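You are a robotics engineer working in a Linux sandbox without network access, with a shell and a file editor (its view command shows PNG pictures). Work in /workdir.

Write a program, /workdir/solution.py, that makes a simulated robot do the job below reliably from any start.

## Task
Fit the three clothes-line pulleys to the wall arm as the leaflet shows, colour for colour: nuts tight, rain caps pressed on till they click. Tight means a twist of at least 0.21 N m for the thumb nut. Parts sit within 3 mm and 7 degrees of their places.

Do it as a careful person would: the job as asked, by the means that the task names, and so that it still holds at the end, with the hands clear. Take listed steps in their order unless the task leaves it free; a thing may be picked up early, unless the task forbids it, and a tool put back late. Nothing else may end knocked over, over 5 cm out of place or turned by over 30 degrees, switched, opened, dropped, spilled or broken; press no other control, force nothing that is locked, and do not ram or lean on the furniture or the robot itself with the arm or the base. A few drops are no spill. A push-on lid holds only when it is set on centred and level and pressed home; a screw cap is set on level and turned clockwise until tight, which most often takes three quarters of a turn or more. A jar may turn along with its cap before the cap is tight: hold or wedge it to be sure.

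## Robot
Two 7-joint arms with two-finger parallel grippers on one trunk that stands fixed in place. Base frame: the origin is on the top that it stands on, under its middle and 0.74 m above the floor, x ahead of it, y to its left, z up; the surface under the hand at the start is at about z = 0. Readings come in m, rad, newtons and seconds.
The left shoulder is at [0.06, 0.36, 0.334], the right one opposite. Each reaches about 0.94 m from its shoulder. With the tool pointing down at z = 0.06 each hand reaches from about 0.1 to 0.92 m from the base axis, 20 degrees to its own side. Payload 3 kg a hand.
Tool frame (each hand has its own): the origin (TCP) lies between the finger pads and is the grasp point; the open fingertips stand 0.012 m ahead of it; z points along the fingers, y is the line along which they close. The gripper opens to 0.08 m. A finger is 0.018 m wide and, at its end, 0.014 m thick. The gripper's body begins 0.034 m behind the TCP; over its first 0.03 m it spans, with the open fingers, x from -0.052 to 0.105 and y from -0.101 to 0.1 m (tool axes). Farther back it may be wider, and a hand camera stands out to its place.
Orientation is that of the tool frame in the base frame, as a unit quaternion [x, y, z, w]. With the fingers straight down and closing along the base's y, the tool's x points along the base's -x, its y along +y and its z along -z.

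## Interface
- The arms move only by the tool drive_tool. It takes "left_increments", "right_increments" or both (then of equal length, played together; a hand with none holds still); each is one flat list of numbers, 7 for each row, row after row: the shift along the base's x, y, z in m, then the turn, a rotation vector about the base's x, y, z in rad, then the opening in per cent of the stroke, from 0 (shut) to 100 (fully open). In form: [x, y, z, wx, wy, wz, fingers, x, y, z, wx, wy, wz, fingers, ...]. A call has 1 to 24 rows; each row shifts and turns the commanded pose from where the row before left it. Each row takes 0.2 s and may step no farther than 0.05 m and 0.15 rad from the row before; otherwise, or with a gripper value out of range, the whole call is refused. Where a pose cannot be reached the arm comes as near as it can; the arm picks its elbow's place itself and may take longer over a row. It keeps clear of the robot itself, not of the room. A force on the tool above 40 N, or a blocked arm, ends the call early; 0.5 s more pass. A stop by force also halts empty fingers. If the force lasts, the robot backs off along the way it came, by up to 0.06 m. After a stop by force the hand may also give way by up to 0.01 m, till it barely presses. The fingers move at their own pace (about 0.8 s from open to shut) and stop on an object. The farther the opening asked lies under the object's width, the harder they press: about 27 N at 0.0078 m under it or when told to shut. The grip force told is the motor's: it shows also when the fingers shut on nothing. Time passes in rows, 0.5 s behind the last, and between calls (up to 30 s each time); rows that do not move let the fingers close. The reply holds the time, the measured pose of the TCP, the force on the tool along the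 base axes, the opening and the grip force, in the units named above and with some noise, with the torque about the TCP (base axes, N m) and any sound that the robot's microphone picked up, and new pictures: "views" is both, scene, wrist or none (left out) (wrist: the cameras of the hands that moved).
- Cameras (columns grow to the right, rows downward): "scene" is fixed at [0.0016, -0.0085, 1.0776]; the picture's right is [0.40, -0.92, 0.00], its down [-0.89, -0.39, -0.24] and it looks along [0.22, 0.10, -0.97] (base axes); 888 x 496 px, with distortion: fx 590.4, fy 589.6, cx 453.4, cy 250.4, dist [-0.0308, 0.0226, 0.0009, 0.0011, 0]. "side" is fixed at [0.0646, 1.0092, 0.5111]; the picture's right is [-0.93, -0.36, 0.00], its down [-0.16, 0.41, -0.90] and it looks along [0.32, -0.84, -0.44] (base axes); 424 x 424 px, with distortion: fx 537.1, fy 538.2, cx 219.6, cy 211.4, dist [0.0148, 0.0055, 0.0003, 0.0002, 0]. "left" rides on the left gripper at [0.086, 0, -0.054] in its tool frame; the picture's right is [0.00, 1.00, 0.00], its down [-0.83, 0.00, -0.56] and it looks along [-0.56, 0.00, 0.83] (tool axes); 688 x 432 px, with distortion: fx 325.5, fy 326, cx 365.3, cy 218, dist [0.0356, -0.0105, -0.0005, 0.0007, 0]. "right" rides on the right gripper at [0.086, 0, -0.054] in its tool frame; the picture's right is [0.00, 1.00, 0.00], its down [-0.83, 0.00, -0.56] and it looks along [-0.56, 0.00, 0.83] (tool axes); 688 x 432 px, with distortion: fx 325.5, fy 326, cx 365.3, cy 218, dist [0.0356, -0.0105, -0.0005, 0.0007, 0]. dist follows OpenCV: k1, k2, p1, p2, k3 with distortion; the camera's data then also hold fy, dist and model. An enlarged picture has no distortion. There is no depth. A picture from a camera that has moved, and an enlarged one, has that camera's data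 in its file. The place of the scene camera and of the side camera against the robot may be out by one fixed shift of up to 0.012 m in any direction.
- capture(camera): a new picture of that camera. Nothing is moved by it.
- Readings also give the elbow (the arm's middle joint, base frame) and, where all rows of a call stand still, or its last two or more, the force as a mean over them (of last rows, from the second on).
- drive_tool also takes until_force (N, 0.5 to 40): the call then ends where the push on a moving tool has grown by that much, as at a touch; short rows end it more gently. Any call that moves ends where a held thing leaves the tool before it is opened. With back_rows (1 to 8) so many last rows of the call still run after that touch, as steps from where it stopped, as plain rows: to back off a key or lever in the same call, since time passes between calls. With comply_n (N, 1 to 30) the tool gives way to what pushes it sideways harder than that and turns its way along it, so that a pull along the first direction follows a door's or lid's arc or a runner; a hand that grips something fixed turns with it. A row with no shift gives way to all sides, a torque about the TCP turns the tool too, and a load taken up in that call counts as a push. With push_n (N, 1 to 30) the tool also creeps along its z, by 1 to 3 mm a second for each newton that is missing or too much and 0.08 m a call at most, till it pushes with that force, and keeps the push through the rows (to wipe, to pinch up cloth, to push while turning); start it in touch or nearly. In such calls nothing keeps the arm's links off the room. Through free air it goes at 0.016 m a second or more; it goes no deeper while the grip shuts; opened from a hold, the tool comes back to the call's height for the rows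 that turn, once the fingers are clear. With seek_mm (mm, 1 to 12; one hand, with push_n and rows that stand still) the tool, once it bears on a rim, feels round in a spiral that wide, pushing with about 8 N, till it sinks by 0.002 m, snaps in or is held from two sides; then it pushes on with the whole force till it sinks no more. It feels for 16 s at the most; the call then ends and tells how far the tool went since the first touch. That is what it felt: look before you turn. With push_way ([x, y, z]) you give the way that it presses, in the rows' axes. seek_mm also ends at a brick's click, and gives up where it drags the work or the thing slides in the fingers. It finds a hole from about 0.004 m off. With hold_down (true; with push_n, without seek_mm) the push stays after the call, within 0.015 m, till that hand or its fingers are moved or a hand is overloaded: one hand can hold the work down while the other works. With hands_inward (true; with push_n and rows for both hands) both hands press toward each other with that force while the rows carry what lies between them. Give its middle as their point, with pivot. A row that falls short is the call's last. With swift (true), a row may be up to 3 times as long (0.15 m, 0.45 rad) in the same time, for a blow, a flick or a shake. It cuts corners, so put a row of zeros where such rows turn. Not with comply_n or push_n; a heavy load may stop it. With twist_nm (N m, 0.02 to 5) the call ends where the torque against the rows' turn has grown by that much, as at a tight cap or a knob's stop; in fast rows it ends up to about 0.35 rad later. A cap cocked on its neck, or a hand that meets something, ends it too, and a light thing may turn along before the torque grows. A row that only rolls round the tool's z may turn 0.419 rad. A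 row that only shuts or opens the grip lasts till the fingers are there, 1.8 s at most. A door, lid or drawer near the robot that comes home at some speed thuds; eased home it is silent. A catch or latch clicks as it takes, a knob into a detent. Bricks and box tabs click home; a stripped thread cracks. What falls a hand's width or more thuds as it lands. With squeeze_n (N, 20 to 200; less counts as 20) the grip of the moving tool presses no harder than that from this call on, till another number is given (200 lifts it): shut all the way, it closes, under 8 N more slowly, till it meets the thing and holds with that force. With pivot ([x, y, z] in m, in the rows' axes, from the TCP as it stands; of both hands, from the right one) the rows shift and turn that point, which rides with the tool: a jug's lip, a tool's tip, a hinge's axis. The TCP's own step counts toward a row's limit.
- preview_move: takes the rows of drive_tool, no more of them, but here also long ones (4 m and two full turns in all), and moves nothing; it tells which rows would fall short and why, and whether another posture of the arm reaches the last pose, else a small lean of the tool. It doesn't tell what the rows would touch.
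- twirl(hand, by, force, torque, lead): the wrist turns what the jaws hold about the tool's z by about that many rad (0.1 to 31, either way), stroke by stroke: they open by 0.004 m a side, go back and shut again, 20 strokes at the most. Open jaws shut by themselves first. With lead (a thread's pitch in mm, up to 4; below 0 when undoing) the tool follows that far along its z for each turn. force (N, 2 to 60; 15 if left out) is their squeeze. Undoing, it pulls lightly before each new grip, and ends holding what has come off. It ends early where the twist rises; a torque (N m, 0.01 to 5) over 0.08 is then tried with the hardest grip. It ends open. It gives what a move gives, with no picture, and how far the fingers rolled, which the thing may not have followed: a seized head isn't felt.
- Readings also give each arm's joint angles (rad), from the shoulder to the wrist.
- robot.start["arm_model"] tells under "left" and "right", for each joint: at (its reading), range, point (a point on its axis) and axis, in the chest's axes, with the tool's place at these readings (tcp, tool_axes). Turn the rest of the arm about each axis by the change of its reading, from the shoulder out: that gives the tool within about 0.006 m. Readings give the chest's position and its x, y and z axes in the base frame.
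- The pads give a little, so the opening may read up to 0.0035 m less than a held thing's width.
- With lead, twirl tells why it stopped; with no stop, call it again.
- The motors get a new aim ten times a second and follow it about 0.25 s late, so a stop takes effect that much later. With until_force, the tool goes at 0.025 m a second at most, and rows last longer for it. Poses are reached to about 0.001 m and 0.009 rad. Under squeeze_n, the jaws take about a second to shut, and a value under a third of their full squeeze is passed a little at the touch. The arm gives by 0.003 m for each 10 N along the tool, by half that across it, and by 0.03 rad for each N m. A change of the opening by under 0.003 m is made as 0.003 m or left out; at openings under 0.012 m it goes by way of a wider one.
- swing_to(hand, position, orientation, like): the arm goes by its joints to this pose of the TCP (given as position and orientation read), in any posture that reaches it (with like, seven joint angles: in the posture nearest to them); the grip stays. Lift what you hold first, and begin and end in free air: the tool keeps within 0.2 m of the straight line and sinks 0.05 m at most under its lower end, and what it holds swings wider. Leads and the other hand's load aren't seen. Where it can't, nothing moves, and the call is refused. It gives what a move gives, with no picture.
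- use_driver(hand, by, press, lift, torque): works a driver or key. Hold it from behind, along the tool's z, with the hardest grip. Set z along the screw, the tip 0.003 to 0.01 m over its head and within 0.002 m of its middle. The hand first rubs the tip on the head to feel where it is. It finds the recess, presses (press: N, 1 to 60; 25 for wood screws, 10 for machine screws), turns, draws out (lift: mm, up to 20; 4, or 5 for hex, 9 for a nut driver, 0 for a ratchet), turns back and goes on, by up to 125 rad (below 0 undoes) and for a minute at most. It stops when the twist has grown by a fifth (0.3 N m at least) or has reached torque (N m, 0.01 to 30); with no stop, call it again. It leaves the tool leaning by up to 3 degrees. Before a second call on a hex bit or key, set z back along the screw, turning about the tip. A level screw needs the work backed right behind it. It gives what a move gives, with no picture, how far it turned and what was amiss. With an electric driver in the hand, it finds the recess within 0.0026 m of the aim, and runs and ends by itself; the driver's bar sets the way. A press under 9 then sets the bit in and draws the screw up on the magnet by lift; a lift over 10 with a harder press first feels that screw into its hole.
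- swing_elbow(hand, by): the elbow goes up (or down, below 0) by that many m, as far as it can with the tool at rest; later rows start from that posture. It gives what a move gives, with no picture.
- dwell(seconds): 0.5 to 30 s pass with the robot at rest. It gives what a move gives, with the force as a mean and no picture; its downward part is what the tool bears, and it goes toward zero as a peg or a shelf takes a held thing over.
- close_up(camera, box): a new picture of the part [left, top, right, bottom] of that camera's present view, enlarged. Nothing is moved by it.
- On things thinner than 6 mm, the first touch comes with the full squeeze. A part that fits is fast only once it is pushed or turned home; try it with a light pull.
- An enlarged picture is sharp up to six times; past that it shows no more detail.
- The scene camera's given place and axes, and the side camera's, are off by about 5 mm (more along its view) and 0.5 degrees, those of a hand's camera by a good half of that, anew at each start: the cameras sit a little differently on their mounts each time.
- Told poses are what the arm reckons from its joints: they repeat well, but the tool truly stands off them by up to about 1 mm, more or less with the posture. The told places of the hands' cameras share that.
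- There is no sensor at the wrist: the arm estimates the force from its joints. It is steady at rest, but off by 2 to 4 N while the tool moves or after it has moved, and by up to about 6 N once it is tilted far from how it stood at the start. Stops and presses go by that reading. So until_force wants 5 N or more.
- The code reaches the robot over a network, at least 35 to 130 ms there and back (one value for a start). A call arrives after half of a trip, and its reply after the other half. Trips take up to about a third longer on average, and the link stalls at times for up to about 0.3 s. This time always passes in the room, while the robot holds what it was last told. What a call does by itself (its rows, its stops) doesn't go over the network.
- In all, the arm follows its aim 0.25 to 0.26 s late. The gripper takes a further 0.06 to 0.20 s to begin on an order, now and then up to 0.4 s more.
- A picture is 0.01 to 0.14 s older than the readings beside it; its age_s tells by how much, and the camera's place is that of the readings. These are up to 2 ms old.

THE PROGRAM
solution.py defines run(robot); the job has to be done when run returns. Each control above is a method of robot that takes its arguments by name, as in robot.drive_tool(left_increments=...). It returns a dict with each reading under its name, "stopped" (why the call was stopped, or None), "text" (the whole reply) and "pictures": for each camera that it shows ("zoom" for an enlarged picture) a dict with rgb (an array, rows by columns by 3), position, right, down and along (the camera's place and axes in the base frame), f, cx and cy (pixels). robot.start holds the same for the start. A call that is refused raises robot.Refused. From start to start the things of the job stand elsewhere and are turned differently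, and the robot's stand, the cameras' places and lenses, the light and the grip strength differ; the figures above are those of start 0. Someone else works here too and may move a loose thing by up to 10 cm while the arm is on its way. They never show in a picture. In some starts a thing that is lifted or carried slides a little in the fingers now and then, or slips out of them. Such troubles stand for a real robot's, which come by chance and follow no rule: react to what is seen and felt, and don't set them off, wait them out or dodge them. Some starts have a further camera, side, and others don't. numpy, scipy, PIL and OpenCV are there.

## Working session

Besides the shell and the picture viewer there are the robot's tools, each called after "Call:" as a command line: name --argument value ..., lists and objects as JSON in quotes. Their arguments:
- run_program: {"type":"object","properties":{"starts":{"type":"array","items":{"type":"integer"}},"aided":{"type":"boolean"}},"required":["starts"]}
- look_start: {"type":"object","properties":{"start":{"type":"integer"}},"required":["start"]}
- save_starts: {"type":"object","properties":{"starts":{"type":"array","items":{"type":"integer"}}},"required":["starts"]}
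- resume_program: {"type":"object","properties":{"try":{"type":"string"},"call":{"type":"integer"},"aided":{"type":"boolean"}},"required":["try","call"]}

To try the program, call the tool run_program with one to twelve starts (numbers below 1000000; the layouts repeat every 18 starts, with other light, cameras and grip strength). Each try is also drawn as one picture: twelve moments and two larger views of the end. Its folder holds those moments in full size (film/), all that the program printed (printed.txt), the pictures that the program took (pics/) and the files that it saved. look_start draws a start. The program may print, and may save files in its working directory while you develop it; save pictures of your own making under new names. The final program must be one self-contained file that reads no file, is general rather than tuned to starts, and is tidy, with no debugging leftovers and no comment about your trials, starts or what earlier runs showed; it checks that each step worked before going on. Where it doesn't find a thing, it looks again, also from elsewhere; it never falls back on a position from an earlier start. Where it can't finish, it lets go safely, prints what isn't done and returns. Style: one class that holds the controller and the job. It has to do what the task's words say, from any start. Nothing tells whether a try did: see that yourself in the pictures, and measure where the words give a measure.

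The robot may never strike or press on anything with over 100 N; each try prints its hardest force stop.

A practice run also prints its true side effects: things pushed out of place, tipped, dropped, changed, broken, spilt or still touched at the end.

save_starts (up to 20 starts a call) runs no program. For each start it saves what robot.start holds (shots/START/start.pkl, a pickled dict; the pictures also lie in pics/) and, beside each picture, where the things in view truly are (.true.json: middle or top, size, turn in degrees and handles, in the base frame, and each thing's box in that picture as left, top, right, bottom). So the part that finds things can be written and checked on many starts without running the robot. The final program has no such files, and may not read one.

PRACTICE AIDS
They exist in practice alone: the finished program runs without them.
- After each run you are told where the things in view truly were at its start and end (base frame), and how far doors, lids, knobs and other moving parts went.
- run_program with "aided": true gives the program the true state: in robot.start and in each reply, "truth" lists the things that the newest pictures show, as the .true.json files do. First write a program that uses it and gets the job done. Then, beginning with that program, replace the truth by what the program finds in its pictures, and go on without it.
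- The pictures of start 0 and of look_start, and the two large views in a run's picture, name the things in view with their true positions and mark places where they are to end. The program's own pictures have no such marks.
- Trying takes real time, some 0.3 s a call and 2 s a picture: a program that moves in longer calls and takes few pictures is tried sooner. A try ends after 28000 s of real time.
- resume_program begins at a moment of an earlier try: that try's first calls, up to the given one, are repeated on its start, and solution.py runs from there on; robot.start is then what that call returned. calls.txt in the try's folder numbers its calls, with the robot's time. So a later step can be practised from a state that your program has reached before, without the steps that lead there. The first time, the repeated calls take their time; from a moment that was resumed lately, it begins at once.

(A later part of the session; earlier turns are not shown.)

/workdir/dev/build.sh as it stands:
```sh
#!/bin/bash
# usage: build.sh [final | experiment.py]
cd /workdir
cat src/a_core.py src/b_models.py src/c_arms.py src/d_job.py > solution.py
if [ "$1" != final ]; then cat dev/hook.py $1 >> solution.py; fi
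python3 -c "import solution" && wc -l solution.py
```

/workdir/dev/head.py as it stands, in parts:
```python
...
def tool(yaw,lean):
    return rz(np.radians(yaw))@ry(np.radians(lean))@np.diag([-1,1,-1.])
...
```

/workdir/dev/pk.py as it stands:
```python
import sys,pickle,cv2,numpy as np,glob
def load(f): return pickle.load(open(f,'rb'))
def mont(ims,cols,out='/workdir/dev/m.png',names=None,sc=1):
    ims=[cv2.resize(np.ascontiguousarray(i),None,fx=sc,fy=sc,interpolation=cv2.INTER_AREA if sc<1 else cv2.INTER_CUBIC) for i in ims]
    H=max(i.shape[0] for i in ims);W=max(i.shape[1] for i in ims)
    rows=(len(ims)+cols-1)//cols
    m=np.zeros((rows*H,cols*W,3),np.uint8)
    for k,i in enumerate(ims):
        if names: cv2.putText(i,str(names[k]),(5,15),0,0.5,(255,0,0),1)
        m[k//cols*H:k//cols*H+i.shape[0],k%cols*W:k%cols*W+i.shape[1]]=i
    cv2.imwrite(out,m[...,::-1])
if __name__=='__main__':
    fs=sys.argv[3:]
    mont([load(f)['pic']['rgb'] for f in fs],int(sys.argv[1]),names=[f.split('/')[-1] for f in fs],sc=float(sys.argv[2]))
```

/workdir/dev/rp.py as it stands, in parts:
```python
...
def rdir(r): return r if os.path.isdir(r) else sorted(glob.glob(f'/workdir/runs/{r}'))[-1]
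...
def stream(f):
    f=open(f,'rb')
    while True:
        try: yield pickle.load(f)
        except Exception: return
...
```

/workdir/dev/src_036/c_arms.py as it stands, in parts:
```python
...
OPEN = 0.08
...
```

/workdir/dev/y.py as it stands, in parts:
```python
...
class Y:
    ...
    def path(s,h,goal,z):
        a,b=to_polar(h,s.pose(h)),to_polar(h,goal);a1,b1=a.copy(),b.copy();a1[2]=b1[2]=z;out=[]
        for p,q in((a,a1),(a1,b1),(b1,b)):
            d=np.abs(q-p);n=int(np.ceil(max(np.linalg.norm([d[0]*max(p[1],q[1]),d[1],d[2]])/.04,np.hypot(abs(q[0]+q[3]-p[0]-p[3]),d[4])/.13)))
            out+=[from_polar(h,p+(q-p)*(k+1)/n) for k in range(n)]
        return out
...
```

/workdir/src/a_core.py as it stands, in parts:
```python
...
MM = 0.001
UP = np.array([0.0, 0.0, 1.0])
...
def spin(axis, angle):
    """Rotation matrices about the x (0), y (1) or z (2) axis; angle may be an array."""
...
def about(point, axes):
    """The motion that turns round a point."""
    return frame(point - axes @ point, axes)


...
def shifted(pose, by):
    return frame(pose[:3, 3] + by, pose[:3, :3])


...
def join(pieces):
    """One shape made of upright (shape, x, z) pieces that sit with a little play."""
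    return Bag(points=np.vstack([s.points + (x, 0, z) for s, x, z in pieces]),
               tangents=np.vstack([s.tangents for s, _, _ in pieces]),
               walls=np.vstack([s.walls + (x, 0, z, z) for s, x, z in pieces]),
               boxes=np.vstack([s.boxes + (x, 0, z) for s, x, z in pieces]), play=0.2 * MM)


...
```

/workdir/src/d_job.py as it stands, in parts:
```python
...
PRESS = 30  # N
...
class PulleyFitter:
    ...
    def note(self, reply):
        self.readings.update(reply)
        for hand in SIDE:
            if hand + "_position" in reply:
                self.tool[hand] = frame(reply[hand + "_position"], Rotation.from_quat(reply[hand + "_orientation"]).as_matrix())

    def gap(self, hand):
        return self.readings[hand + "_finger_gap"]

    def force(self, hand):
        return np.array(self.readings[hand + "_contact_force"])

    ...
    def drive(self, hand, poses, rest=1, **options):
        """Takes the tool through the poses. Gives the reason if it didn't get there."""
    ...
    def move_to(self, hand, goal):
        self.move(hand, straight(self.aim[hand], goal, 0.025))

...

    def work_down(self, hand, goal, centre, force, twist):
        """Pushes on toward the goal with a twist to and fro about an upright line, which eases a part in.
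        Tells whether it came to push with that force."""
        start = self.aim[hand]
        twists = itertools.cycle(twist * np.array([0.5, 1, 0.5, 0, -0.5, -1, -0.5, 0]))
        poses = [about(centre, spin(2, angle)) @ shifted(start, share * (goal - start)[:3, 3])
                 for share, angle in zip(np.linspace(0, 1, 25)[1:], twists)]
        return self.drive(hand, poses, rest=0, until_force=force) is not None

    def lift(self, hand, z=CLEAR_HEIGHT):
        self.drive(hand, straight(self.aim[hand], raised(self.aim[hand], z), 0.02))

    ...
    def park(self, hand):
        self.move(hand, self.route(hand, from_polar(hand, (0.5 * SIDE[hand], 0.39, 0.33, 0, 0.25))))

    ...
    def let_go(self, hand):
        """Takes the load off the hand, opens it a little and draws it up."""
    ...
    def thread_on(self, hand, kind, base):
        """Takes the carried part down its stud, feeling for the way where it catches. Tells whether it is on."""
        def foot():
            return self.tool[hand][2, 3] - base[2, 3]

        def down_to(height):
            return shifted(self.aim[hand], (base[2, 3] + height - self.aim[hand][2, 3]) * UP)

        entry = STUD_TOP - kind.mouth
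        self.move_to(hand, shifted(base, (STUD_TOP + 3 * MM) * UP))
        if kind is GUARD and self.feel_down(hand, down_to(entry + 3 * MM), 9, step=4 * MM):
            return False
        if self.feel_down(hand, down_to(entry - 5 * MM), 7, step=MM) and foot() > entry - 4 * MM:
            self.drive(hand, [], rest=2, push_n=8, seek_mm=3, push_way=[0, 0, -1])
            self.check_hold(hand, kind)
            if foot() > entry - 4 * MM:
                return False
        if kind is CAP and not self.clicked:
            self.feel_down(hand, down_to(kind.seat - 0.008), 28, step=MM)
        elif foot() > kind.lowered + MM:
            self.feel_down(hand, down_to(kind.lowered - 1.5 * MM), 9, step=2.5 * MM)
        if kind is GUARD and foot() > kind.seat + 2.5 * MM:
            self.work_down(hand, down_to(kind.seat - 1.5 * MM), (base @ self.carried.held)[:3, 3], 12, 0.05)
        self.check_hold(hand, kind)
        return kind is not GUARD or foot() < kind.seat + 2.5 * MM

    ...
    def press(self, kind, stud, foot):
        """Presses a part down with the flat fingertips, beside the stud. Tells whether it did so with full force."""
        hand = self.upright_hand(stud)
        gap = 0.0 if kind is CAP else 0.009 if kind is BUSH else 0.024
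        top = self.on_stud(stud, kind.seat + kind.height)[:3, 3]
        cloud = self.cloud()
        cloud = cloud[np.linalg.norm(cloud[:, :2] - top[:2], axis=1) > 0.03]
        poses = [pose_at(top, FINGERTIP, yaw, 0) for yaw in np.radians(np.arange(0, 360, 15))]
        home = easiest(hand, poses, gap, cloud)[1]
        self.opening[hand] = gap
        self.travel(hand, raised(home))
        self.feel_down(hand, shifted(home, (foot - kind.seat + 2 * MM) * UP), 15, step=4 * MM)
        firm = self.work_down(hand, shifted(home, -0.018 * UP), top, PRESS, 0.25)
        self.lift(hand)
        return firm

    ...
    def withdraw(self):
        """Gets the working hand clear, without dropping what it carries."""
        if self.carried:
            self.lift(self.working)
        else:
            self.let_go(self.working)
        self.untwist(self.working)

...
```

```bash
cd /workdir; python3 - <<'E'
import sys;sys.path.insert(0,'/workdir/dev')
from rp import *
for r,n in (('036_start80',104),('036_start85',144)):
    for i,name,kw,d in stream(rdir(r)+'/rec.pkl'):
        if i==n: print(d['stopped']); print(d['text'][:900])
E
for r in runs/036_*; do grep -A4 "^> press" $r/log.txt | grep -E "^> press|until_force': 30" | sed -E 's/\[[0-9]+\/[0-9]+\]//; s/stopped in (row [0-9]+).*hand\): the force on the tool (.{22}).*/\1 \2/; s/.*\] w0.00 g[0-9]+ \{.until_force.: 30\}//; s/ gap [0-9.]+ [0-9.]+//' | paste - - | sed "s/^/${r: -2} /" | cut -c1-170; done
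```

```text
stopped in row 18 (left hand): the force on the tool passed its limit at 81 N (the readings are from after the stop); the commanded pose is now the measured one
time: 187.1
left_position: [0.3389, 0.1805, 0.0484]
left_orientation: [0.372, 0.928, -0.001, -0.001]
left_contact_force: [-0.8, 0.3, 4.4]
left_wrist_torque: [-0.06, -0.1, 0.1]
left_finger_gap: 0.0243
left_gripper_force: 0.3
left_joint angles: [0.461, 0.166, 0.075, 2.901, -0.129, 0.077, -0.099]
left_elbow: [0.1769, 0.2951, 0.6321]
right_position: [0.4018, -0.5471, 0.33]
right_orientation: [0.244, 0.961, 0.032, -0.123]
right_contact_force: [0.4, 0.1, 0.2]
right_wrist_torque: [0.03, 0.1, 0.07]
right_finger_gap: 0.0799
right_gripper_force: 0.1
right_joint angles: [-0.312, -0.325, -0.175, 2.379, -0.049, 1.337, 0.044]
right_elbow: [0.033, -0.366, 0.659]
left joints allow a turn about the tool's z of: [4.363, -3.142]
chest position: [0.0, -0.0, 0.3339]
chest axes: [[1.0, 0.0, 0.0], [0.0, 1.0, 0.0], [0.0, 0.0, 1.0]]
stops so far: 1, the hardest at 81 N
stopped in row 18 (left hand): the force on
stopped in row 18 (left hand): the force on the tool passed its limit at 40 N (the readings are from after the stop); the commanded pose is now the measured one
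time: 281.9
left_position: [0.2867, -0.0188, 0.0488]
left_orientation: [0.616, 0.787, 0.0, 0.003]
left_contact_force: [0.0, 0.8, 3.5]
left_wrist_torque: [-0.02, 0.0, 0.03]
left_finger_gap: 0.0239
left_gripper_force: 0.4
left_joint angles: [0.909, 0.326, 0.096, 2.569, -0.133, 0.246, -0.197]
left_elbow: [0.164, 0.214, 0.6072]
right_position: [0.402, -0.5466, 0.33]
right_orientation: [0.247, 0.961, 0.031, -0.12]
right_contact_force: [1.0, 0.5, -1.3]
right_wrist_torque: [-0.2, 0.16, 0.07]
right_finger_gap: 0.0797
right_gripper_force: 0.1
right_joint angles: [-1.621, -0.63, 0.983, 2.36, 0.442, 1.445, -0.419]
right_elbow: [0.1359, -0.2151, 0.6159]
left joints allow a turn about the tool's z of: [4.189, -3.142]
chest position: [-0.0002, -0.0, 0.3339]
chest axes: [[1.0, 0.0, 0.0], [0.0, 1.0, 0.0], [0.0, 0.0, 1.0]]
stops so far: 1, the hardest at 40 N
stopped in row 18 (left hand): the force on t
73 > press (pulley, 2, 0.0323) 	 -> [335.9  37.8  48.2] F [2.1, -0.5, 2.5] Tz 0.04 row 20 changed by as much as 
73 > press (pulley, 0, 0.0201) 	> press (pulley, 1, 0.0311) 
73  -> [338.4 138.3  48.2] F [-1.2, 1.3, 7.0] Tz 0.03 row 20 changed by as much as 	> press (rain cap, 1, 0.0616) 
73  -> [338.1 132.4  88.8] F [-0.3, 1.1, 2.9] Tz 0.18 row 16 changed by as much as 	
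75 > press (pulley, 2, 0.0355) 	 -> [335.4  44.3  48.4] F [-0.4, 1.8, 2.3] Tz -0.08 row 19 changed by as much as 
75 > press (pulley, 2, 0.0194) 	 -> [335.7  43.4  48.5] F [0.5, -1.2, 1.7] Tz 0.01 row 14 changed by as much as 
75 > press (pulley, 0, 0.0342) 	> press (pulley, 0, 0.0302) 
75  -> [334.7 246.   48.2] F [2.3, -2.0, 1.0] Tz 0.21 row 22 changed by as much as 	> press (pulley, 1, 0.0312) 
75  -> [334.5 143.5  48.4] F [-0.1, 1.4, 8.9] Tz 0.07 row 18 changed by as much as 	
76 > press (pulley, 0, 0.0319) 	 -> [339.5 135.8  48.3] F [0.1, 0.7, 1.1] Tz 0.04 row 20 changed by as much as 
76 > press (pulley, 2, 0.0343) 	 -> [345.1 -65.1  48.7] F [-0.1, -1.7, -0.1] Tz -0.11 row 22 changed by as much as 
76 > press (pulley, 1, 0.0319) 	 -> [342.5  35.3  48.6] F [-0.7, -0.4, 2.5] Tz -0.02 row 21 changed by as much as 
76 > press (rain cap, 0, 0.0613) 	 -> [339.2 135.2  88.7] F [-0.9, -0.9, 3.6] Tz 0.04 row 19 changed by as much as 
77 > press (pulley, 2, 0.0208) 	 -> [286.7  63.1  48.4] F [1.1, -0.4, 1.8] Tz -0.25 row 16 changed by as much as 
77 > press (pulley, 0, 0.0197) 	> press (pulley, 1, 0.0334) 
78 > press (pulley, 2, 0.0316) 	 -> [335.3  45.1  48.4] F [-1.6, 1.7, 3.5] Tz -0.03 row 21 changed by as much as 
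78 > press (pulley, 0, 0.0336) 	> press (pulley, 1, 0.0345) 
78  -> [334.6 146.1  48.3] F [1.7, 1.1, 0.0] Tz 0.2 row 21 changed by as much as 	
79 > press (pulley, 2, 0.0339) 	 -> [284.9  44.7  48.5] F [-0.9, 0.6, 5.4] Tz 0.02 row 20 changed by as much as 
79 > press (pulley, 0, 0.0296) 	> press (pulley, 1, 0.0327) 
80 > press (pulley, 0, 0.0321) 	 -> [338.9 180.5  48.4] F [-0.8, 0.3, 4.4] Tz 0.1 row 18 passed its limit at 81
80 > press (pulley, 2, 0.0191) 	 -> [341.6 -20.2  48.4] F [-0.5, 1.3, 3.8] Tz 0.13 row 17 changed by as much as 
80 > press (pulley, 1, 0.0316) 	 -> [340.4  80.7  48.4] F [-0.7, 1.3, 4.2] Tz 0.02 row 19 changed by as much as 
80 > press (rain cap, 0, 0.0615) 	 -> [337.9 178.7  88.6] F [-0.7, 0.7, 2.7] Tz 0.24 row 22 changed by as much as 
83 > press (axle bush, 2, 0.0165) 	 -> [285.   43.9  50.4] F [-1.4, 0.4, 1.6] Tz -0.11 row 15 changed by as much as 
83 > press (pulley, 2, 0.0344) 	 -> [286.1  43.8  48.2] F [0.3, 0.6, 2.1] Tz 0.02 row 21 changed by as much as 
83 > press (pulley, 0, 0.0245) 	> press (pulley, 1, 0.0286) 
84 > press (pulley, 2, 0.0314) 	 -> [338.8  63.2  48.5] F [0.3, 0.6, 4.8] Tz 0.09 row 19 changed by as much as 
84 > press (pulley, 0, 0.0319) 	> press (pulley, 1, 0.0367) 
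84  -> [341.5 162.1  48.9] F [0.6, -1.1, 1.5] Tz 0.05 row 19 changed by as much as 	
85 > press (pulley, 0, 0.0302) 	> press (pulley, 2, 0.0329) 
85  -> [286.7 -18.8  48.8] F [0.0, 0.8, 3.5] Tz 0.03 row 18 passed its limit at 40	> press (pulley, 1, 0.0309) 
85  -> [287.8  81.2  48.7] F [-1.4, 1.2, 7.7] Tz 0.04 row 20 changed by as much as 	
87 > press (pulley, 2, 0.0317) 	 -> [336.   44.4  48.5] F [0.7, 1.3, 3.2] Tz 0.04 row 21 changed by as much as 
87 > press (pulley, 0, 0.0320) 	> press (pulley, 1, 0.0317) 
87  -> [337.2 143.3  48.7] F [0.9, 1.9, 1.0] Tz 0.19 row 20 changed by as much as 	
88 > press (pulley, 2, 0.0299) 	 -> [336.2  44.8  48.3] F [-3.9, 2.8, 4.0] Tz 0.01 row 20 changed by as much as 
88 > press (pulley, 0, 0.0330) 	> press (pulley, 0, 0.0211) 
88  -> [333.9 247.4  51.1] F [-0.4, 0.2, 2.1] Tz -0.16 row 17 changed by as much as 	> press (pulley, 0, 0.0205) 
88  -> [334.  247.2  48.8] F [0.4, -0.1, 2.7] Tz -0.11 row 19 changed by as much as 	> press (pulley, 1, 0.0319) 
88  -> [336.2 145.6  48.4] F [-3.0, 3.5, 6.8] Tz 0.05 row 20 changed by as much as 	> press (rain cap, 0, 0.0610) 
88  -> [337.6 249.6  89. ] F [1.6, -1.4, 3.6] Tz -0.04 row 21 changed by as much as 	> press (rain cap, 1, 0.0611) 
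88  -> [336.3 148.8  89.1] F [0.0, -1.7, 3.1] Tz -0.08 row 18 changed by as much as 	
```

```bash
cd /workdir; ls runs/036_start80/state_* | tr '\n' ' '; cat > dev/x/exp.py <<'E'
STATE='/workdir/runs/036_start80/state_98.pkl'
def experiment(f):
    f.note(f.robot.start); f.aim=dict(f.tool); hand='left'; f.opening[hand]=0.024
    start=f.aim[hand]; goal=shifted(start,-0.0341*UP); centre=start[:3,3]
    twists = itertools.cycle(0.25 * np.array([0.5, 1, 0.5, 0, -0.5, -1, -0.5, 0]))
    poses = [about(centre, spin(2, angle)) @ shifted(start, share * (goal - start)[:3, 3]) for share, angle in zip(np.linspace(0, 1, 25)[1:], twists)]
    out=[]
    for p in poses[:19]:
        rows,aim=f.rows(hand,[p]); r=f.robot.drive_tool(**rows); f.note(r); f.aim[hand]=aim
        out.append('%.1f/%.1f/%.0f'%(p[2,3]*1000,f.tool[hand][2,3]*1000,f.force(hand)[2]))
        if r['stopped']: out.append(r['stopped'][:90]);break
    print(' '.join(out))
E
dev/build.sh dev/x/exp.py
```

```text
runs/036_start80/state_108.pkl runs/036_start80/state_123.pkl runs/036_start80/state_133.pkl runs/036_start80/state_148.pkl runs/036_start80/state_158.pkl runs/036_start80/state_174.pkl runs/036_start80/state_177.pkl runs/036_start80/state_192.pkl runs/036_start80/state_195.pkl runs/036_start80/state_210.pkl runs/036_start80/state_213.pkl runs/036_start80/state_227.pkl runs/036_start80/state_30.pkl runs/036_start80/state_314.pkl runs/036_start80/state_328.pkl runs/036_start80/state_415.pkl runs/036_start80/state_429.pkl runs/036_start80/state_45.pkl runs/036_start80/state_48.pkl runs/036_start80/state_483.pkl runs/036_start80/state_498.pkl runs/036_start80/state_508.pkl runs/036_start80/state_523.pkl runs/036_start80/state_526.pkl runs/036_start80/state_541.pkl runs/036_start80/state_63.pkl runs/036_start80/state_66.pkl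 runs/036_start80/state_81.pkl runs/036_start80/state_84.pkl runs/036_start80/state_98.pkl 1460 solution.py
```

Call:
resume_program --try "036_start80" --call 103

```text
start 80: the program ran to its end; ended at 198 s after 19 calls; force stops 0; side effects: line wheel0 is still touched; picture: runs/037_start80/film.png
truly, at the start (base frame, m): wall arm middle [0.34, 0.106, 0.034], turned -89.0 degrees; axle bush middle [0.238, 0.382, 0.016], turned -93.0 degrees; green pulley middle [0.427, 0.459, 0.013], turned -93.0 degrees; line guard middle [0.244, -0.149, 0.02], turned 2.0 degrees; axle bush middle [0.33, 0.377, 0.016], turned -93.0 degrees; red pulley middle [0.243, 0.469, 0.013], turned -93.0 degrees; line guard middle [0.343, -0.146, 0.02], turned 2.0 degrees; axle bush middle [0.422, 0.372, 0.016], turned -93.0 degrees; blue pulley middle [0.335, 0.464, 0.013], turned -93.0 degrees; line guard middle [0.442, -0.142, 0.02], turned 2.0 degrees; thumb nut middle [0.253, -0.209, 0.011], turned -88.0 degrees; rain cap middle [0.255, -0.263, 0.013], turned -88.0 degrees; thumb nut middle [0.345, -0.206, 0.011], turned -88.0 degrees; rain cap middle [0.347, -0.26, 0.013], turned -88.0 degrees; thumb nut middle [0.437, -0.202, 0.011], turned -88.0 degrees; rain cap middle [0.439, -0.256, 0.013], turned -88.0 degrees
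truly, at the end (base frame, m): wall arm middle [0.34, 0.106, 0.034], turned -89.0 degrees; axle bush middle [0.342, -0.019, 0.026], turned 178.0 degrees; green pulley middle [0.34, 0.18, 0.027], turned -157.0 degrees; line guard middle [0.244, -0.149, 0.02], turned 2.0 degrees; axle bush middle [0.34, 0.081, 0.026], turned 163.0 degrees; red pulley middle [0.243, 0.469, 0.013], turned -93.0 degrees; line guard middle [0.343, -0.146, 0.02], turned 2.0 degrees; axle bush middle [0.339, 0.181, 0.026], turned -148.0 degrees; blue pulley middle [0.335, 0.464, 0.013], turned -93.0 degrees; line guard middle [0.442, -0.142, 0.02], turned 2.0 degrees; thumb nut middle [0.253, -0.209, 0.011], turned -88.0 degrees; rain cap middle [0.255, -0.263, 0.013], turned -88.0 degrees; thumb nut middle [0.345, -0.206, 0.011], turned -88.0 degrees; rain cap middle [0.347, -0.26, 0.013], turned -88.0 degrees; thumb nut middle [0.437, -0.202, 0.011], turned -88.0 degrees; rain cap middle [0.439, -0.256, 0.013], turned -88.0 degrees
63.2/62.9/1 61.8/62.1/1 60.3/61.9/7 58.9/61.5/9 57.5/60.1/11 56.1/59.2/12 54.7/57.9/9 53.2/56.4/10 51.8/55.1/12 50.4/54.2/12 49.0/52.4/11 47.6/50.6/10 46.1/49.6/12 44.7/48.2/15 43.3/48.2/16 41.9/48.2/20 40.4/48.2/24 39.0/48.2/29 37.6/48.2/34
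```

```bash
cd /workdir; grep -A12 "^> press (pulley, 0" runs/036_start88/log.txt | grep -E "^> press|#.*until|see_on_stud \[" | sed -E 's/\s+/ /g' | cut -c1-200; cat > dev/x/exp.py <<'E'
STATE='/workdir/runs/036_start80/state_98.pkl'
def experiment(f):
    f.note(f.robot.start); f.aim=dict(f.tool); hand='left'; f.opening[hand]=0.024
    start=f.aim[hand]; goal=shifted(start,-0.0341*UP); centre=start[:3,3]
    out=[]
    for tw in (0.25,0.25,0.25,0.25,0,0,0,0):
        twists = itertools.cycle(tw * np.array([0.5, 1, 0.5, 0, -0.5, -1, -0.5, 0]))
        poses = [about(centre, spin(2, angle)) @ shifted(start, share * (goal - start)[:3, 3]) for share, angle in zip(np.linspace(0, 1, 25)[1:], twists)]
        s=f.drive(hand,poses,rest=0,until_force=30)
        out.append('%s %.1f %s'%(tw,f.tool[hand][2,3]*1000,(s or '')[11:17]+(s or '')[52:78]))
        f.move_to(hand,start)
    print('\n'.join(out))
E
dev/build.sh dev/x/exp.py
```

```text
> press (pulley, 0, 0.0330) [643/49]
 #128 t246 r n14 d[ 0. 0. -50.] w0.00 g30 {'until_force': 15} -> [335.3 245.6 65.1] F [0.4, -0.6, 2.2] Tz -0.13 gap 24.3 0.1 
 #129 t250 r n24 d[ 0. 0. -35.] w0.00 g30 {'until_force': 30} -> [335.4 246.9 52. ] F [0.4, -0.3, 1.9] Tz 0.0 gap 24.3 0.1 stopped in row 20 (right hand): the force on the tool changed by as much as w
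> press (pulley, 0, 0.0211) [703/50]
 #135 t260 r n17 d[ 0. 0. -61.9] w0.00 g30 {'until_force': 15} -> [333.9 246.5 53.1] F [-0.3, -0.3, 1.5] Tz -0.18 gap 23.9 0.1 
 #136 t264 r n24 d[ 0. 0. -23.1] w0.00 g30 {'until_force': 30} -> [333.9 247.4 51.1] F [-0.4, 0.2, 2.1] Tz -0.16 gap 23.9 0.5 stopped in row 17 (right hand): the force on the tool changed by as much a
 locate see_on_stud [335.1 246.3 20.2 0. 0.1 -89.9] share 0.88 L45
< see_on_stud [-0.2 0.8 20.5 -0. 0.1 0. ]
> press (pulley, 0, 0.0205) [752/51]
 #142 t273 r n17 d[ 0. 0. -62.5] w0.00 g30 {'until_force': 15} -> [334.7 245.7 53.1] F [0.2, 1.2, 2.5] Tz 0.05 gap 23.6 0.0 
 #143 t278 r n24 d[ 0. 0. -22.5] w0.00 g30 {'until_force': 30} -> [334. 247.2 48.8] F [0.4, -0.1, 2.7] Tz -0.11 gap 23.6 0.3 stopped in row 19 (right hand): the force on the tool changed by as much as
 locate see_on_stud [334.6 246.7 17.7 -0. 0.1 -89.9] share 0.94 L47
< see_on_stud [-0.7 0.2 17.9 -0.1 0. 0. ]
1460 solution.py
```

Call:
resume_program --try "036_start80" --call 103

```text
start 80: the program ran to its end; ended at 227 s after 16 calls; force stops 0; side effects: none; picture: runs/038_start80/film.png
truly, at the start (base frame, m): wall arm middle [0.34, 0.106, 0.034], turned -89.0 degrees; axle bush middle [0.238, 0.382, 0.016], turned -93.0 degrees; green pulley middle [0.427, 0.459, 0.013], turned -93.0 degrees; line guard middle [0.244, -0.149, 0.02], turned 2.0 degrees; axle bush middle [0.33, 0.377, 0.016], turned -93.0 degrees; red pulley middle [0.243, 0.469, 0.013], turned -93.0 degrees; line guard middle [0.343, -0.146, 0.02], turned 2.0 degrees; axle bush middle [0.422, 0.372, 0.016], turned -93.0 degrees; blue pulley middle [0.335, 0.464, 0.013], turned -93.0 degrees; line guard middle [0.442, -0.142, 0.02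], turned 2.0 degrees; thumb nut middle [0.253, -0.209, 0.011], turned -88.0 degrees; rain cap middle [0.255, -0.263, 0.013], turned -88.0 degrees; thumb nut middle [0.345, -0.206, 0.011], turned -88.0 degrees; rain cap middle [0.347, -0.26, 0.013], turned -88.0 degrees; thumb nut middle [0.437, -0.202, 0.011], turned -88.0 degrees; rain cap middle [0.439, -0.256, 0.013], turned -88.0 degrees
truly, at the end (base frame, m): wall arm middle [0.34, 0.106, 0.034], turned -89.0 degrees; axle bush middle [0.342, -0.019, 0.026], turned 178.0 degrees; green pulley middle [0.339, 0.181, 0.027], turned -136.0 degrees; line guard middle [0.244, -0.149, 0.02], turned 2.0 degrees; axle bush middle [0.34, 0.081, 0.026], turned 163.0 degrees; red pulley middle [0.243, 0.469, 0.013], turned -93.0 degrees; line guard middle [0.343, -0.146, 0.02], turned 2.0 degrees; axle bush middle [0.338, 0.181, 0.026], turned -126.0 degrees; blue pulley middle [0.335, 0.464, 0.013], turned -93.0 degrees; line guard middle [0.442, -0.142, 0.02], turned 2.0 degrees; thumb nut middle [0.253, -0.209, 0.011], turned -88.0 degrees; rain cap middle [0.255, -0.263, 0.013], turned -88.0 degrees; thumb nut middle [0.345, -0.206, 0.011], turned -88.0 degrees; rain cap middle [0.347, -0.26, 0.013], turned -88.0 degrees; thumb nut middle [0.437, -0.202, 0.011], turned -88.0 degrees; rain cap middle [0.439, -0.256, 0.013], turned -88.0 degrees
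0.25 48.5 row 20 changed by as much as was
0.25 48.3 row 19 changed by as much as was
0.25 48.5 row 20 changed by as much as was
0.25 48.5 row 19 changed by as much as was
0 48.3 row 19 changed by as much as was
0 48.5 row 19 changed by as much as was
0 48.3 row 19 changed by as much as was
0 48.3 row 19 changed by as much as was
```

```bash
cd /workdir; ls runs/036_start88/state_1[0-3]*; cat > dev/x/exp.py <<'E'
import glob as _g
STATE=sorted(_g.glob('/workdir/runs/036_start88/state_12*.pkl'))[0]
def experiment(f):
    f.note(f.robot.start); f.aim=dict(f.tool); hand='right'; f.opening[hand]=0.024
    start=f.aim[hand]; goal=shifted(start,-0.035*UP); centre=start[:3,3]
    poses = [shifted(start, share * (goal - start)[:3, 3]) for share in np.linspace(0, 1, 25)[1:]]
    out=[]
    for p in poses:
        rows,aim=f.rows(hand,[p]); r=f.robot.drive_tool(**rows); f.note(r); f.aim[hand]=aim
        out.append('%.1f/%.1f/%.0f'%(p[2,3]*1000,f.tool[hand][2,3]*1000,f.force(hand)[2]))
        if r['stopped']: out.append(r['stopped'][:90]);break
        if f.force(hand)[2]>35: break
    print(' '.join(out))
E
dev/build.sh dev/x/exp.py
```

```text
runs/036_start88/state_107.pkl
runs/036_start88/state_121.pkl
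1461 solution.py
```

Call:
resume_program --try "036_start88" --call 128

```text
start 88: the program ran to its end; ended at 265 s after 23 calls; force stops 1, the hardest at 40 N; side effects: line wheel0 is still touched; picture: runs/039_start88/film.png
truly, at the start (base frame, m): wall arm middle [0.335, 0.17, 0.034], turned -90.0 degrees; axle bush middle [0.253, 0.42, 0.016], turned -88.0 degrees; green pulley middle [0.435, 0.512, 0.013], turned -88.0 degrees; line guard middle [0.233, -0.082, 0.02], turned 3.0 degrees; axle bush middle [0.345, 0.423, 0.016], turned -88.0 degrees; red pulley middle [0.251, 0.507, 0.013], turned -88.0 degrees; line guard middle [0.333, -0.077, 0.02], turned 3.0 degrees; axle bush middle [0.437, 0.425, 0.016], turned -88.0 degrees; blue pulley middle [0.343, 0.51, 0.013], turned -88.0 degrees; line guard middle [0.432, -0.073, 0.02], turned 3.0 degrees; thumb nut middle [0.244, -0.141, 0.011], turned -87.0 degrees; rain cap middle [0.246, -0.195, 0.013], turned -87.0 degrees; thumb nut middle [0.335, -0.137, 0.011], turned -87.0 degrees; rain cap middle [0.338, -0.191, 0.013], turned -87.0 degrees; thumb nut middle [0.427, -0.133, 0.011], turned -87.0 degrees; rain cap middle [0.43, -0.187, 0.013], turned -87.0 degrees
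truly, at the end (base frame, m): wall arm middle [0.335, 0.171, 0.034], turned -90.0 degrees; axle bush middle [0.335, 0.046, 0.026], turned 164.0 degrees; green pulley middle [0.335, 0.246, 0.027], turned -148.0 degrees; line guard middle [0.233, -0.082, 0.02], turned 3.0 degrees; axle bush middle [0.335, 0.146, 0.026], turned 167.0 degrees; red pulley middle [0.251, 0.507, 0.013], turned -88.0 degrees; line guard middle [0.333, -0.077, 0.02], turned 3.0 degrees; axle bush middle [0.335, 0.246, 0.026], turned -133.0 degrees; blue pulley middle [0.336, 0.045, 0.027], turned 162.0 degrees; line guard middle [0.432, -0.073, 0.02], turned 3.0 degrees; thumb nut middle [0.244, -0.141, 0.011], turned -87.0 degrees; rain cap middle [0.246, -0.195, 0.013], turned -87.0 degrees; thumb nut middle [0.335, -0.137, 0.011], turned -87.0 degrees; rain cap middle [0.338, -0.191, 0.013], turned -87.0 degrees; thumb nut middle [0.427, -0.133, 0.011], turned -87.0 degrees; rain cap middle [0.43, -0.187, 0.013], turned -87.0 degrees
63.6/63.4/2 62.2/63.3/4 60.7/63.3/9 59.3/63.2/11 57.8/62.8/12 56.4/61.7/13 54.9/60.8/15 53.4/60.4/17 52.0/59.1/18 50.5/57.5/18 49.1/57.0/18 47.6/55.2/18 46.1/54.1/18 44.7/52.6/18 43.2/51.2/17 41.8/49.2/17 40.3/48.7/19 38.9/48.7/22 37.4/48.7/24 35.9/48.7/28 34.5/48.7/30 33.0/48.7/35 31.6/48.8/2 stopped in row 1 (right hand): the force on the tool passed its limit at 40 N (the reading
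```

```bash
cd /workdir; python3 - <<'E'
p='src/d_job.py';s=open(p).read()
old=s[s.index("    def work_down("):s.index("        start = self.aim[hand]\n        twists")]
new='''    def push(self, hand, goal, force, twist=0.0, centre=np.zeros(3)):
        """Pushes on toward the goal, if need be with a twist to and fro about an upright line.
        Tells whether it came to push with that force."""
'''
s=s.replace(old,new)
s=s.replace("self.work_down(hand, down_to(kind.seat - 1.5 * MM), (base @ self.carried.held)[:3, 3], 12, 0.05)","self.push(hand, down_to(kind.seat - 1.5 * MM), 12, 0.05, (base @ self.carried.held)[:3, 3])")
s=s.replace("self.work_down(hand, shifted(home, -0.018 * UP), top, PRESS, 0.25)","self.push(hand, shifted(home, -0.018 * UP), PRESS)")
assert 'work_down' not in s
open(p,'w').write(s)
E
for s in 77 84; do echo == $s; grep -n -B4 -A14 "left the tool" runs/036_start$s/log.txt | grep -E "left the tool|^[0-9]+-[<>] (pick|scan|choose|see_on|set_down|withdraw|find)|squeeze|loose" | sed -E 's/\s+/ /g' | cut -c1-190; done
```

```text
== 77
415- #204 t385 r n2 d[0. 0. 0.] w0.00 g0 {'squeeze_n': 30} -> [186.9 -76.6 33.8] F [0.1, 2.1, 2.2] Tz 0.07 gap 69.7 33.2 
418: #205 t387 r n17 d[100. 140.5 82.3] w-1.38 g0 -> [188. -74.9 114.3] F [0.0, 0.1, 0.5] Tz -0.08 gap 0.0 25.4 stopped in row 5 (right hand): the held thing left the tool; the commanded pos
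419-> withdraw () [1039/61]
423-> find_arm (right) [1041/61]
427-> set_down (right) [1053/67]
== 84
227- #112 t207 l n2 d[0. 0. 0.] w0.00 g0 {'squeeze_n': 30} -> [437.7 514.7 20.2] F [2.5, -0.2, 1.5] Tz 0.06 gap 57.2 30.2 
230: #113 t208 l n15 d[ -93.6 -252.5 82.3] w-1.07 g0 -> [437.8 514.7 105.9] F [0.2, -1.1, 0.6] Tz 0.01 gap 0.0 21.0 stopped in row 4 (left hand): the held thing left the tool; the commanded 
231-> withdraw () [614/49]
235-> find_arm (left) [616/49]
239-> set_down (left) [627/53]
265- #133 t252 l n2 d[0. 0. 0.] w0.00 g0 {'squeeze_n': 30} -> [438.4 514.7 19.6] F [0.9, 1.2, 1.0] Tz 0.19 gap 57.2 29.8 
268: #134 t254 l n15 d[ -94.6 -253.4 82.3] w-1.07 g0 -> [437.2 492.1 115. ] F [0.7, 0.4, 0.5] Tz 0.2 gap 0.2 0.0 stopped in row 5 (left hand): the held thing left the tool; the commanded pos
269-> withdraw () [718/66]
273-> find_arm (left) [719/66]
277-> set_down (left) [732/69]
410- #207 t402 r n2 d[0. 0. 0.] w0.00 g0 {'squeeze_n': 30} -> [420.8 -72.9 34.3] F [1.0, 0.0, 1.4] Tz 0.12 gap 69.7 30.3 
413: #208 t403 r n19 d[-77.2 334.9 82.3] w-1.63 g0 -> [421.9 -58.4 115.1] F [1.6, -0.1, 0.3] Tz -0.12 gap 0.0 20.5 stopped in row 5 (right hand): the held thing left the tool; the commanded 
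414-> withdraw () [1114/90]
418-> find_arm (right) [1116/90]
422-> set_down (right) [1126/95]
```

```bash
cd /workdir; python3 - <<'E'
p='src/d_job.py';s=open(p).read()
s=s.replace('''        if self.carried:
            self.lift(self.working)
        else:
            self.let_go(self.working)
''','''        if self.carried and self.gap(self.working) > 0.01:
            self.lift(self.working)
        else:
            self.let_go(self.working)
''')
open(p,'w').write(s)
import sys;sys.path.insert(0,'/workdir/dev')
from rp import *
for i,name,kw,d in stream(rdir('027_start49')+'/rec.pkl'):
    if i in (0,90,91): print(i,name,d.get('left_joint angles'),d.get('right_joint angles'),d.get('left_position'),d.get('right_position'),d.get('right_finger_gap'),d.get('left_finger_gap'))
E
ls runs/027_start49/ | head -20; grep -h "^< choose" runs/036_start77/log.txt runs/036_start84/log.txt | grep -E "guard|green" | cut -c1-100; grep -h "loose" runs/036_start77/log.txt | tail -2 | cut -c1-500
```

```text
0 start [0.501, 0.11, 0.059, 1.904, -0.007, 1.127, 0.564] [-0.213, -0.346, 0.024, 2.505, 0.009, 0.983, -0.197] [0.5578, 0.0491, 0.3423] [0.4767, -0.4396, 0.3081] 0.08 0.08
90 capture None None None None None None
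91 drive_tool [-0.072, -0.353, -0.396, 2.382, -0.119, 1.339, 0.11] [0.682, 0.143, -0.101, 2.265, 2.848, -0.572, -2.129] [0.4018, 0.5467, 0.3296] [0.4229, -0.1884, 0.1931] 0.0795 0.0798
calls.txt
film
film.png
loc.pkl
log.txt
pics
printed.txt
rec.pkl
solution.py
state_104.pkl
state_136.pkl
state_149.pkl
state_161.pkl
state_180.pkl
state_193.pkl
state_30.pkl
state_45.pkl
state_48.pkl
state_63.pkl
state_66.pkl
< choose plan(left pulley green stud 0 polar [ 26. 369.  20.   4.  30.])
< choose plan(right line guard None stud 0 polar [ 37. 405.  34.  42.  -0.])
< choose plan(right line guard None stud 1 polar [ 50. 347.  34.  29.  -0.])
< choose plan(right line guard None stud 2 polar [ 66. 311.  34.  13.  10.])
< choose plan(right line guard None stud 2 polar [ 66. 309.  34.  15.  10.])
< choose plan(left pulley green stud 0 polar [ 22. 408.  20.   8.  20.])
< choose plan(left pulley green stud 0 polar [ 22. 408.  20.   8.  20.])
< choose plan(left pulley green stud 0 polar [ 24. 405.  20.  36.  20.])
< choose plan(right line guard None stud 0 polar [ 39. 461.  34.  53.  -0.])
< choose plan(right line guard None stud 0 polar [ 39. 462.  34.  53.  -0.])
< choose plan(right line guard None stud 1 polar [ 48. 387.  34.  44.  -0.])
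< choose plan(right line guard None stud 2 polar [ 60. 325.  34.  32.  -0.])
  loose [('nut', '', 183, -137, 0, ''), ('cap', '', 263, -208, 0, ''), ('cap', '', 172, -190, 0, ''), ('nut', '', 273, -155, 0, ''), ('nut', '', 364, -173, 0, ''), ('cap', '', 353, -226, 0, '')]
  loose [('nut', '', 364, -173, 0, ''), ('cap', '', 353, -226, 0, ''), ('cap', '', 172, -190, 0, ''), ('guard', '', 187, -79, 0, ''), ('nut', '', 183, -137, 0, ''), ('nut', '', 273, -155, 0, ''), ('cap', '', 263, -208, 0, '')]
```

```bash
cd /workdir; cat > dev/x/exp.py <<'E'
STATE='/workdir/runs/036_start88/state_121.pkl'
def experiment(f):
    f.note(f.robot.start); f.aim=dict(f.tool); f.working='right'; f.opening={'left':OPEN,'right':OPEN}
    f.robot.start=dict(f.robot.start); f.robot.start['right_joint angles']=[-0.213, -0.346, 0.024, 2.505, 0.009, 0.983, -0.197]
    print(f.readings['right_joint angles']); f.withdraw(); print(f.readings['right_joint angles'],f.readings['right_position']); f.park('right'); print(f.readings['right_joint angles'])
E
dev/build.sh dev/x/exp.py
```

```text
1453 solution.py
```

Call:
resume_program --try "027_start49" --call 91

```text
start 49: the program ran to its end; ended at 175 s after 4 calls; force stops 0; side effects: none; picture: runs/040_start49/film.png
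truly, at the start (base frame, m): wall arm middle [0.289, 0.106, 0.034], turned -91.0 degrees; axle bush middle [0.193, 0.352, 0.016], turned -83.0 degrees; green pulley middle [0.365, 0.461, 0.013], turned -83.0 degrees; line guard middle [0.192, -0.136, 0.02], turned -3.0 degrees; axle bush middle [0.284, 0.363, 0.016], turned -83.0 degrees; red pulley middle [0.182, 0.439, 0.013], turned -83.0 degrees; line guard middle [0.291, -0.141, 0.02], turned -3.0 degrees; axle bush middle [0.375, 0.375, 0.016], turned -83.0 degrees; blue pulley middle [0.273, 0.45, 0.013], turned -83.0 degrees; line guard middle [0.39, -0.146, 0.02], turned -3.0 degrees; thumb nut middle [0.196, -0.196, 0.011], turned -93.0 degrees; rain cap middle [0.194, -0.25, 0.013], turned -93.0 degrees; thumb nut middle [0.288, -0.201, 0.011], turned -93.0 degrees; rain cap middle [0.286, -0.255, 0.013], turned -93.0 degrees; thumb nut middle [0.38, -0.205, 0.011], turned -93.0 degrees; rain cap middle [0.377, -0.259, 0.013], turned -93.0 degrees
truly, at the end (base frame, m): wall arm middle [0.288, 0.107, 0.034], turned -91.0 degrees; axle bush middle [0.285, -0.018, 0.026], turned 110.0 degrees; green pulley middle [0.365, 0.461, 0.013], turned -83.0 degrees; line guard middle [0.192, -0.136, 0.02], turned -3.0 degrees; axle bush middle [0.287, 0.082, 0.026], turned 169.0 degrees; red pulley middle [0.182, 0.439, 0.013], turned -83.0 degrees; line guard middle [0.291, -0.141, 0.02], turned -3.0 degrees; axle bush middle [0.29, 0.182, 0.026], turned -144.0 degrees; blue pulley middle [0.273, 0.45, 0.013], turned -83.0 degrees; line guard middle [0.39, -0.146, 0.02], turned -3.0 degrees; thumb nut middle [0.196, -0.196, 0.011], turned -93.0 degrees; rain cap middle [0.194, -0.25, 0.013], turned -93.0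 degrees; thumb nut middle [0.288, -0.201, 0.011], turned -93.0 degrees; rain cap middle [0.286, -0.255, 0.013], turned -93.0 degrees; thumb nut middle [0.38, -0.205, 0.011], turned -93.0 degrees; rain cap middle [0.377, -0.259, 0.013], turned -93.0 degrees
[0.682, 0.143, -0.101, 2.265, 2.848, -0.572, -2.129]
[0.124, -0.138, 0.312, 2.407, 0.042, 1.119, -0.031] [0.4396, -0.1812, 0.2498]
[-0.387, -0.325, -0.105, 2.381, -0.028, 1.332, 0.024]
```

```bash
cd /workdir; dev/build.sh; rm -rf dev/src_041; cp -r src dev/src_041; cat > dev/sumry.sh <<'E'
#!/bin/bash
cd /workdir
for r in runs/$1_*; do echo "${r#runs/} snaps $(grep -c "heard: .*snap" $r/log.txt) $(grep -o "heard: [^']*" $r/log.txt | grep -v snap | cut -c8-40 | sort | uniq -c | tr '\n' ';') press $(grep "^> press" $r/log.txt | cut -c10-10 | tr -d '\n') again $(grep -c "^> put_again" $r/log.txt) lineups $(grep -c "^> line_up" $r/log.txt) screw $(grep -c "^> screw_down" $r/log.txt) seek $(grep -c seek_mm $r/log.txt) tw $(grep "^< twist_held" $r/log.txt | cut -c14-17 | tr '\n' ' ')"; done
E
chmod +x dev/sumry.sh; dev/sumry.sh 036
```

```text
1448 solution.py
036_start73 snaps 3  press pppr again 0 lineups 15 screw 3 seek 1 tw 0.39 0.40 0.76 
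036_start75 snaps 3  press ppppp again 0 lineups 15 screw 3 seek 0 tw 0.38 0.40 0.00 0.48 
036_start76 snaps 3  press pppr again 0 lineups 15 screw 3 seek 0 tw 0.00 0.37 0.00 0.34 0.33 
036_start77 snaps 3  press ppp again 0 lineups 16 screw 3 seek 0 tw 0.45 0.00 0.47 0.47 
036_start78 snaps 3  press ppp again 0 lineups 15 screw 3 seek 0 tw 0.47 0.33 0.39 
036_start79 snaps 3  press ppp again 0 lineups 15 screw 3 seek 1 tw 0.00 0.63 0.68 0.40 
036_start80 snaps 3  press pppr again 0 lineups 15 screw 3 seek 0 tw 0.00 0.00 0.57 0.00 0.00 0.33 0.39 
036_start83 snaps 3  press appp again 0 lineups 15 screw 3 seek 1 tw 0.00 0.44 0.20 0.35 0.50 
036_start84 snaps 3  press ppp again 0 lineups 18 screw 3 seek 1 tw 0.57 0.00 0.49 0.56 
036_start85 snaps 3  press ppp again 0 lineups 15 screw 3 seek 1 tw 0.31 0.56 0.59 
036_start87 snaps 3  press ppp again 0 lineups 15 screw 3 seek 0 tw 0.00 0.36 0.40 0.38 
036_start88 snaps 3  press ppppprr again 0 lineups 15 screw 3 seek 1 tw 0.50 0.45 0.37 
```

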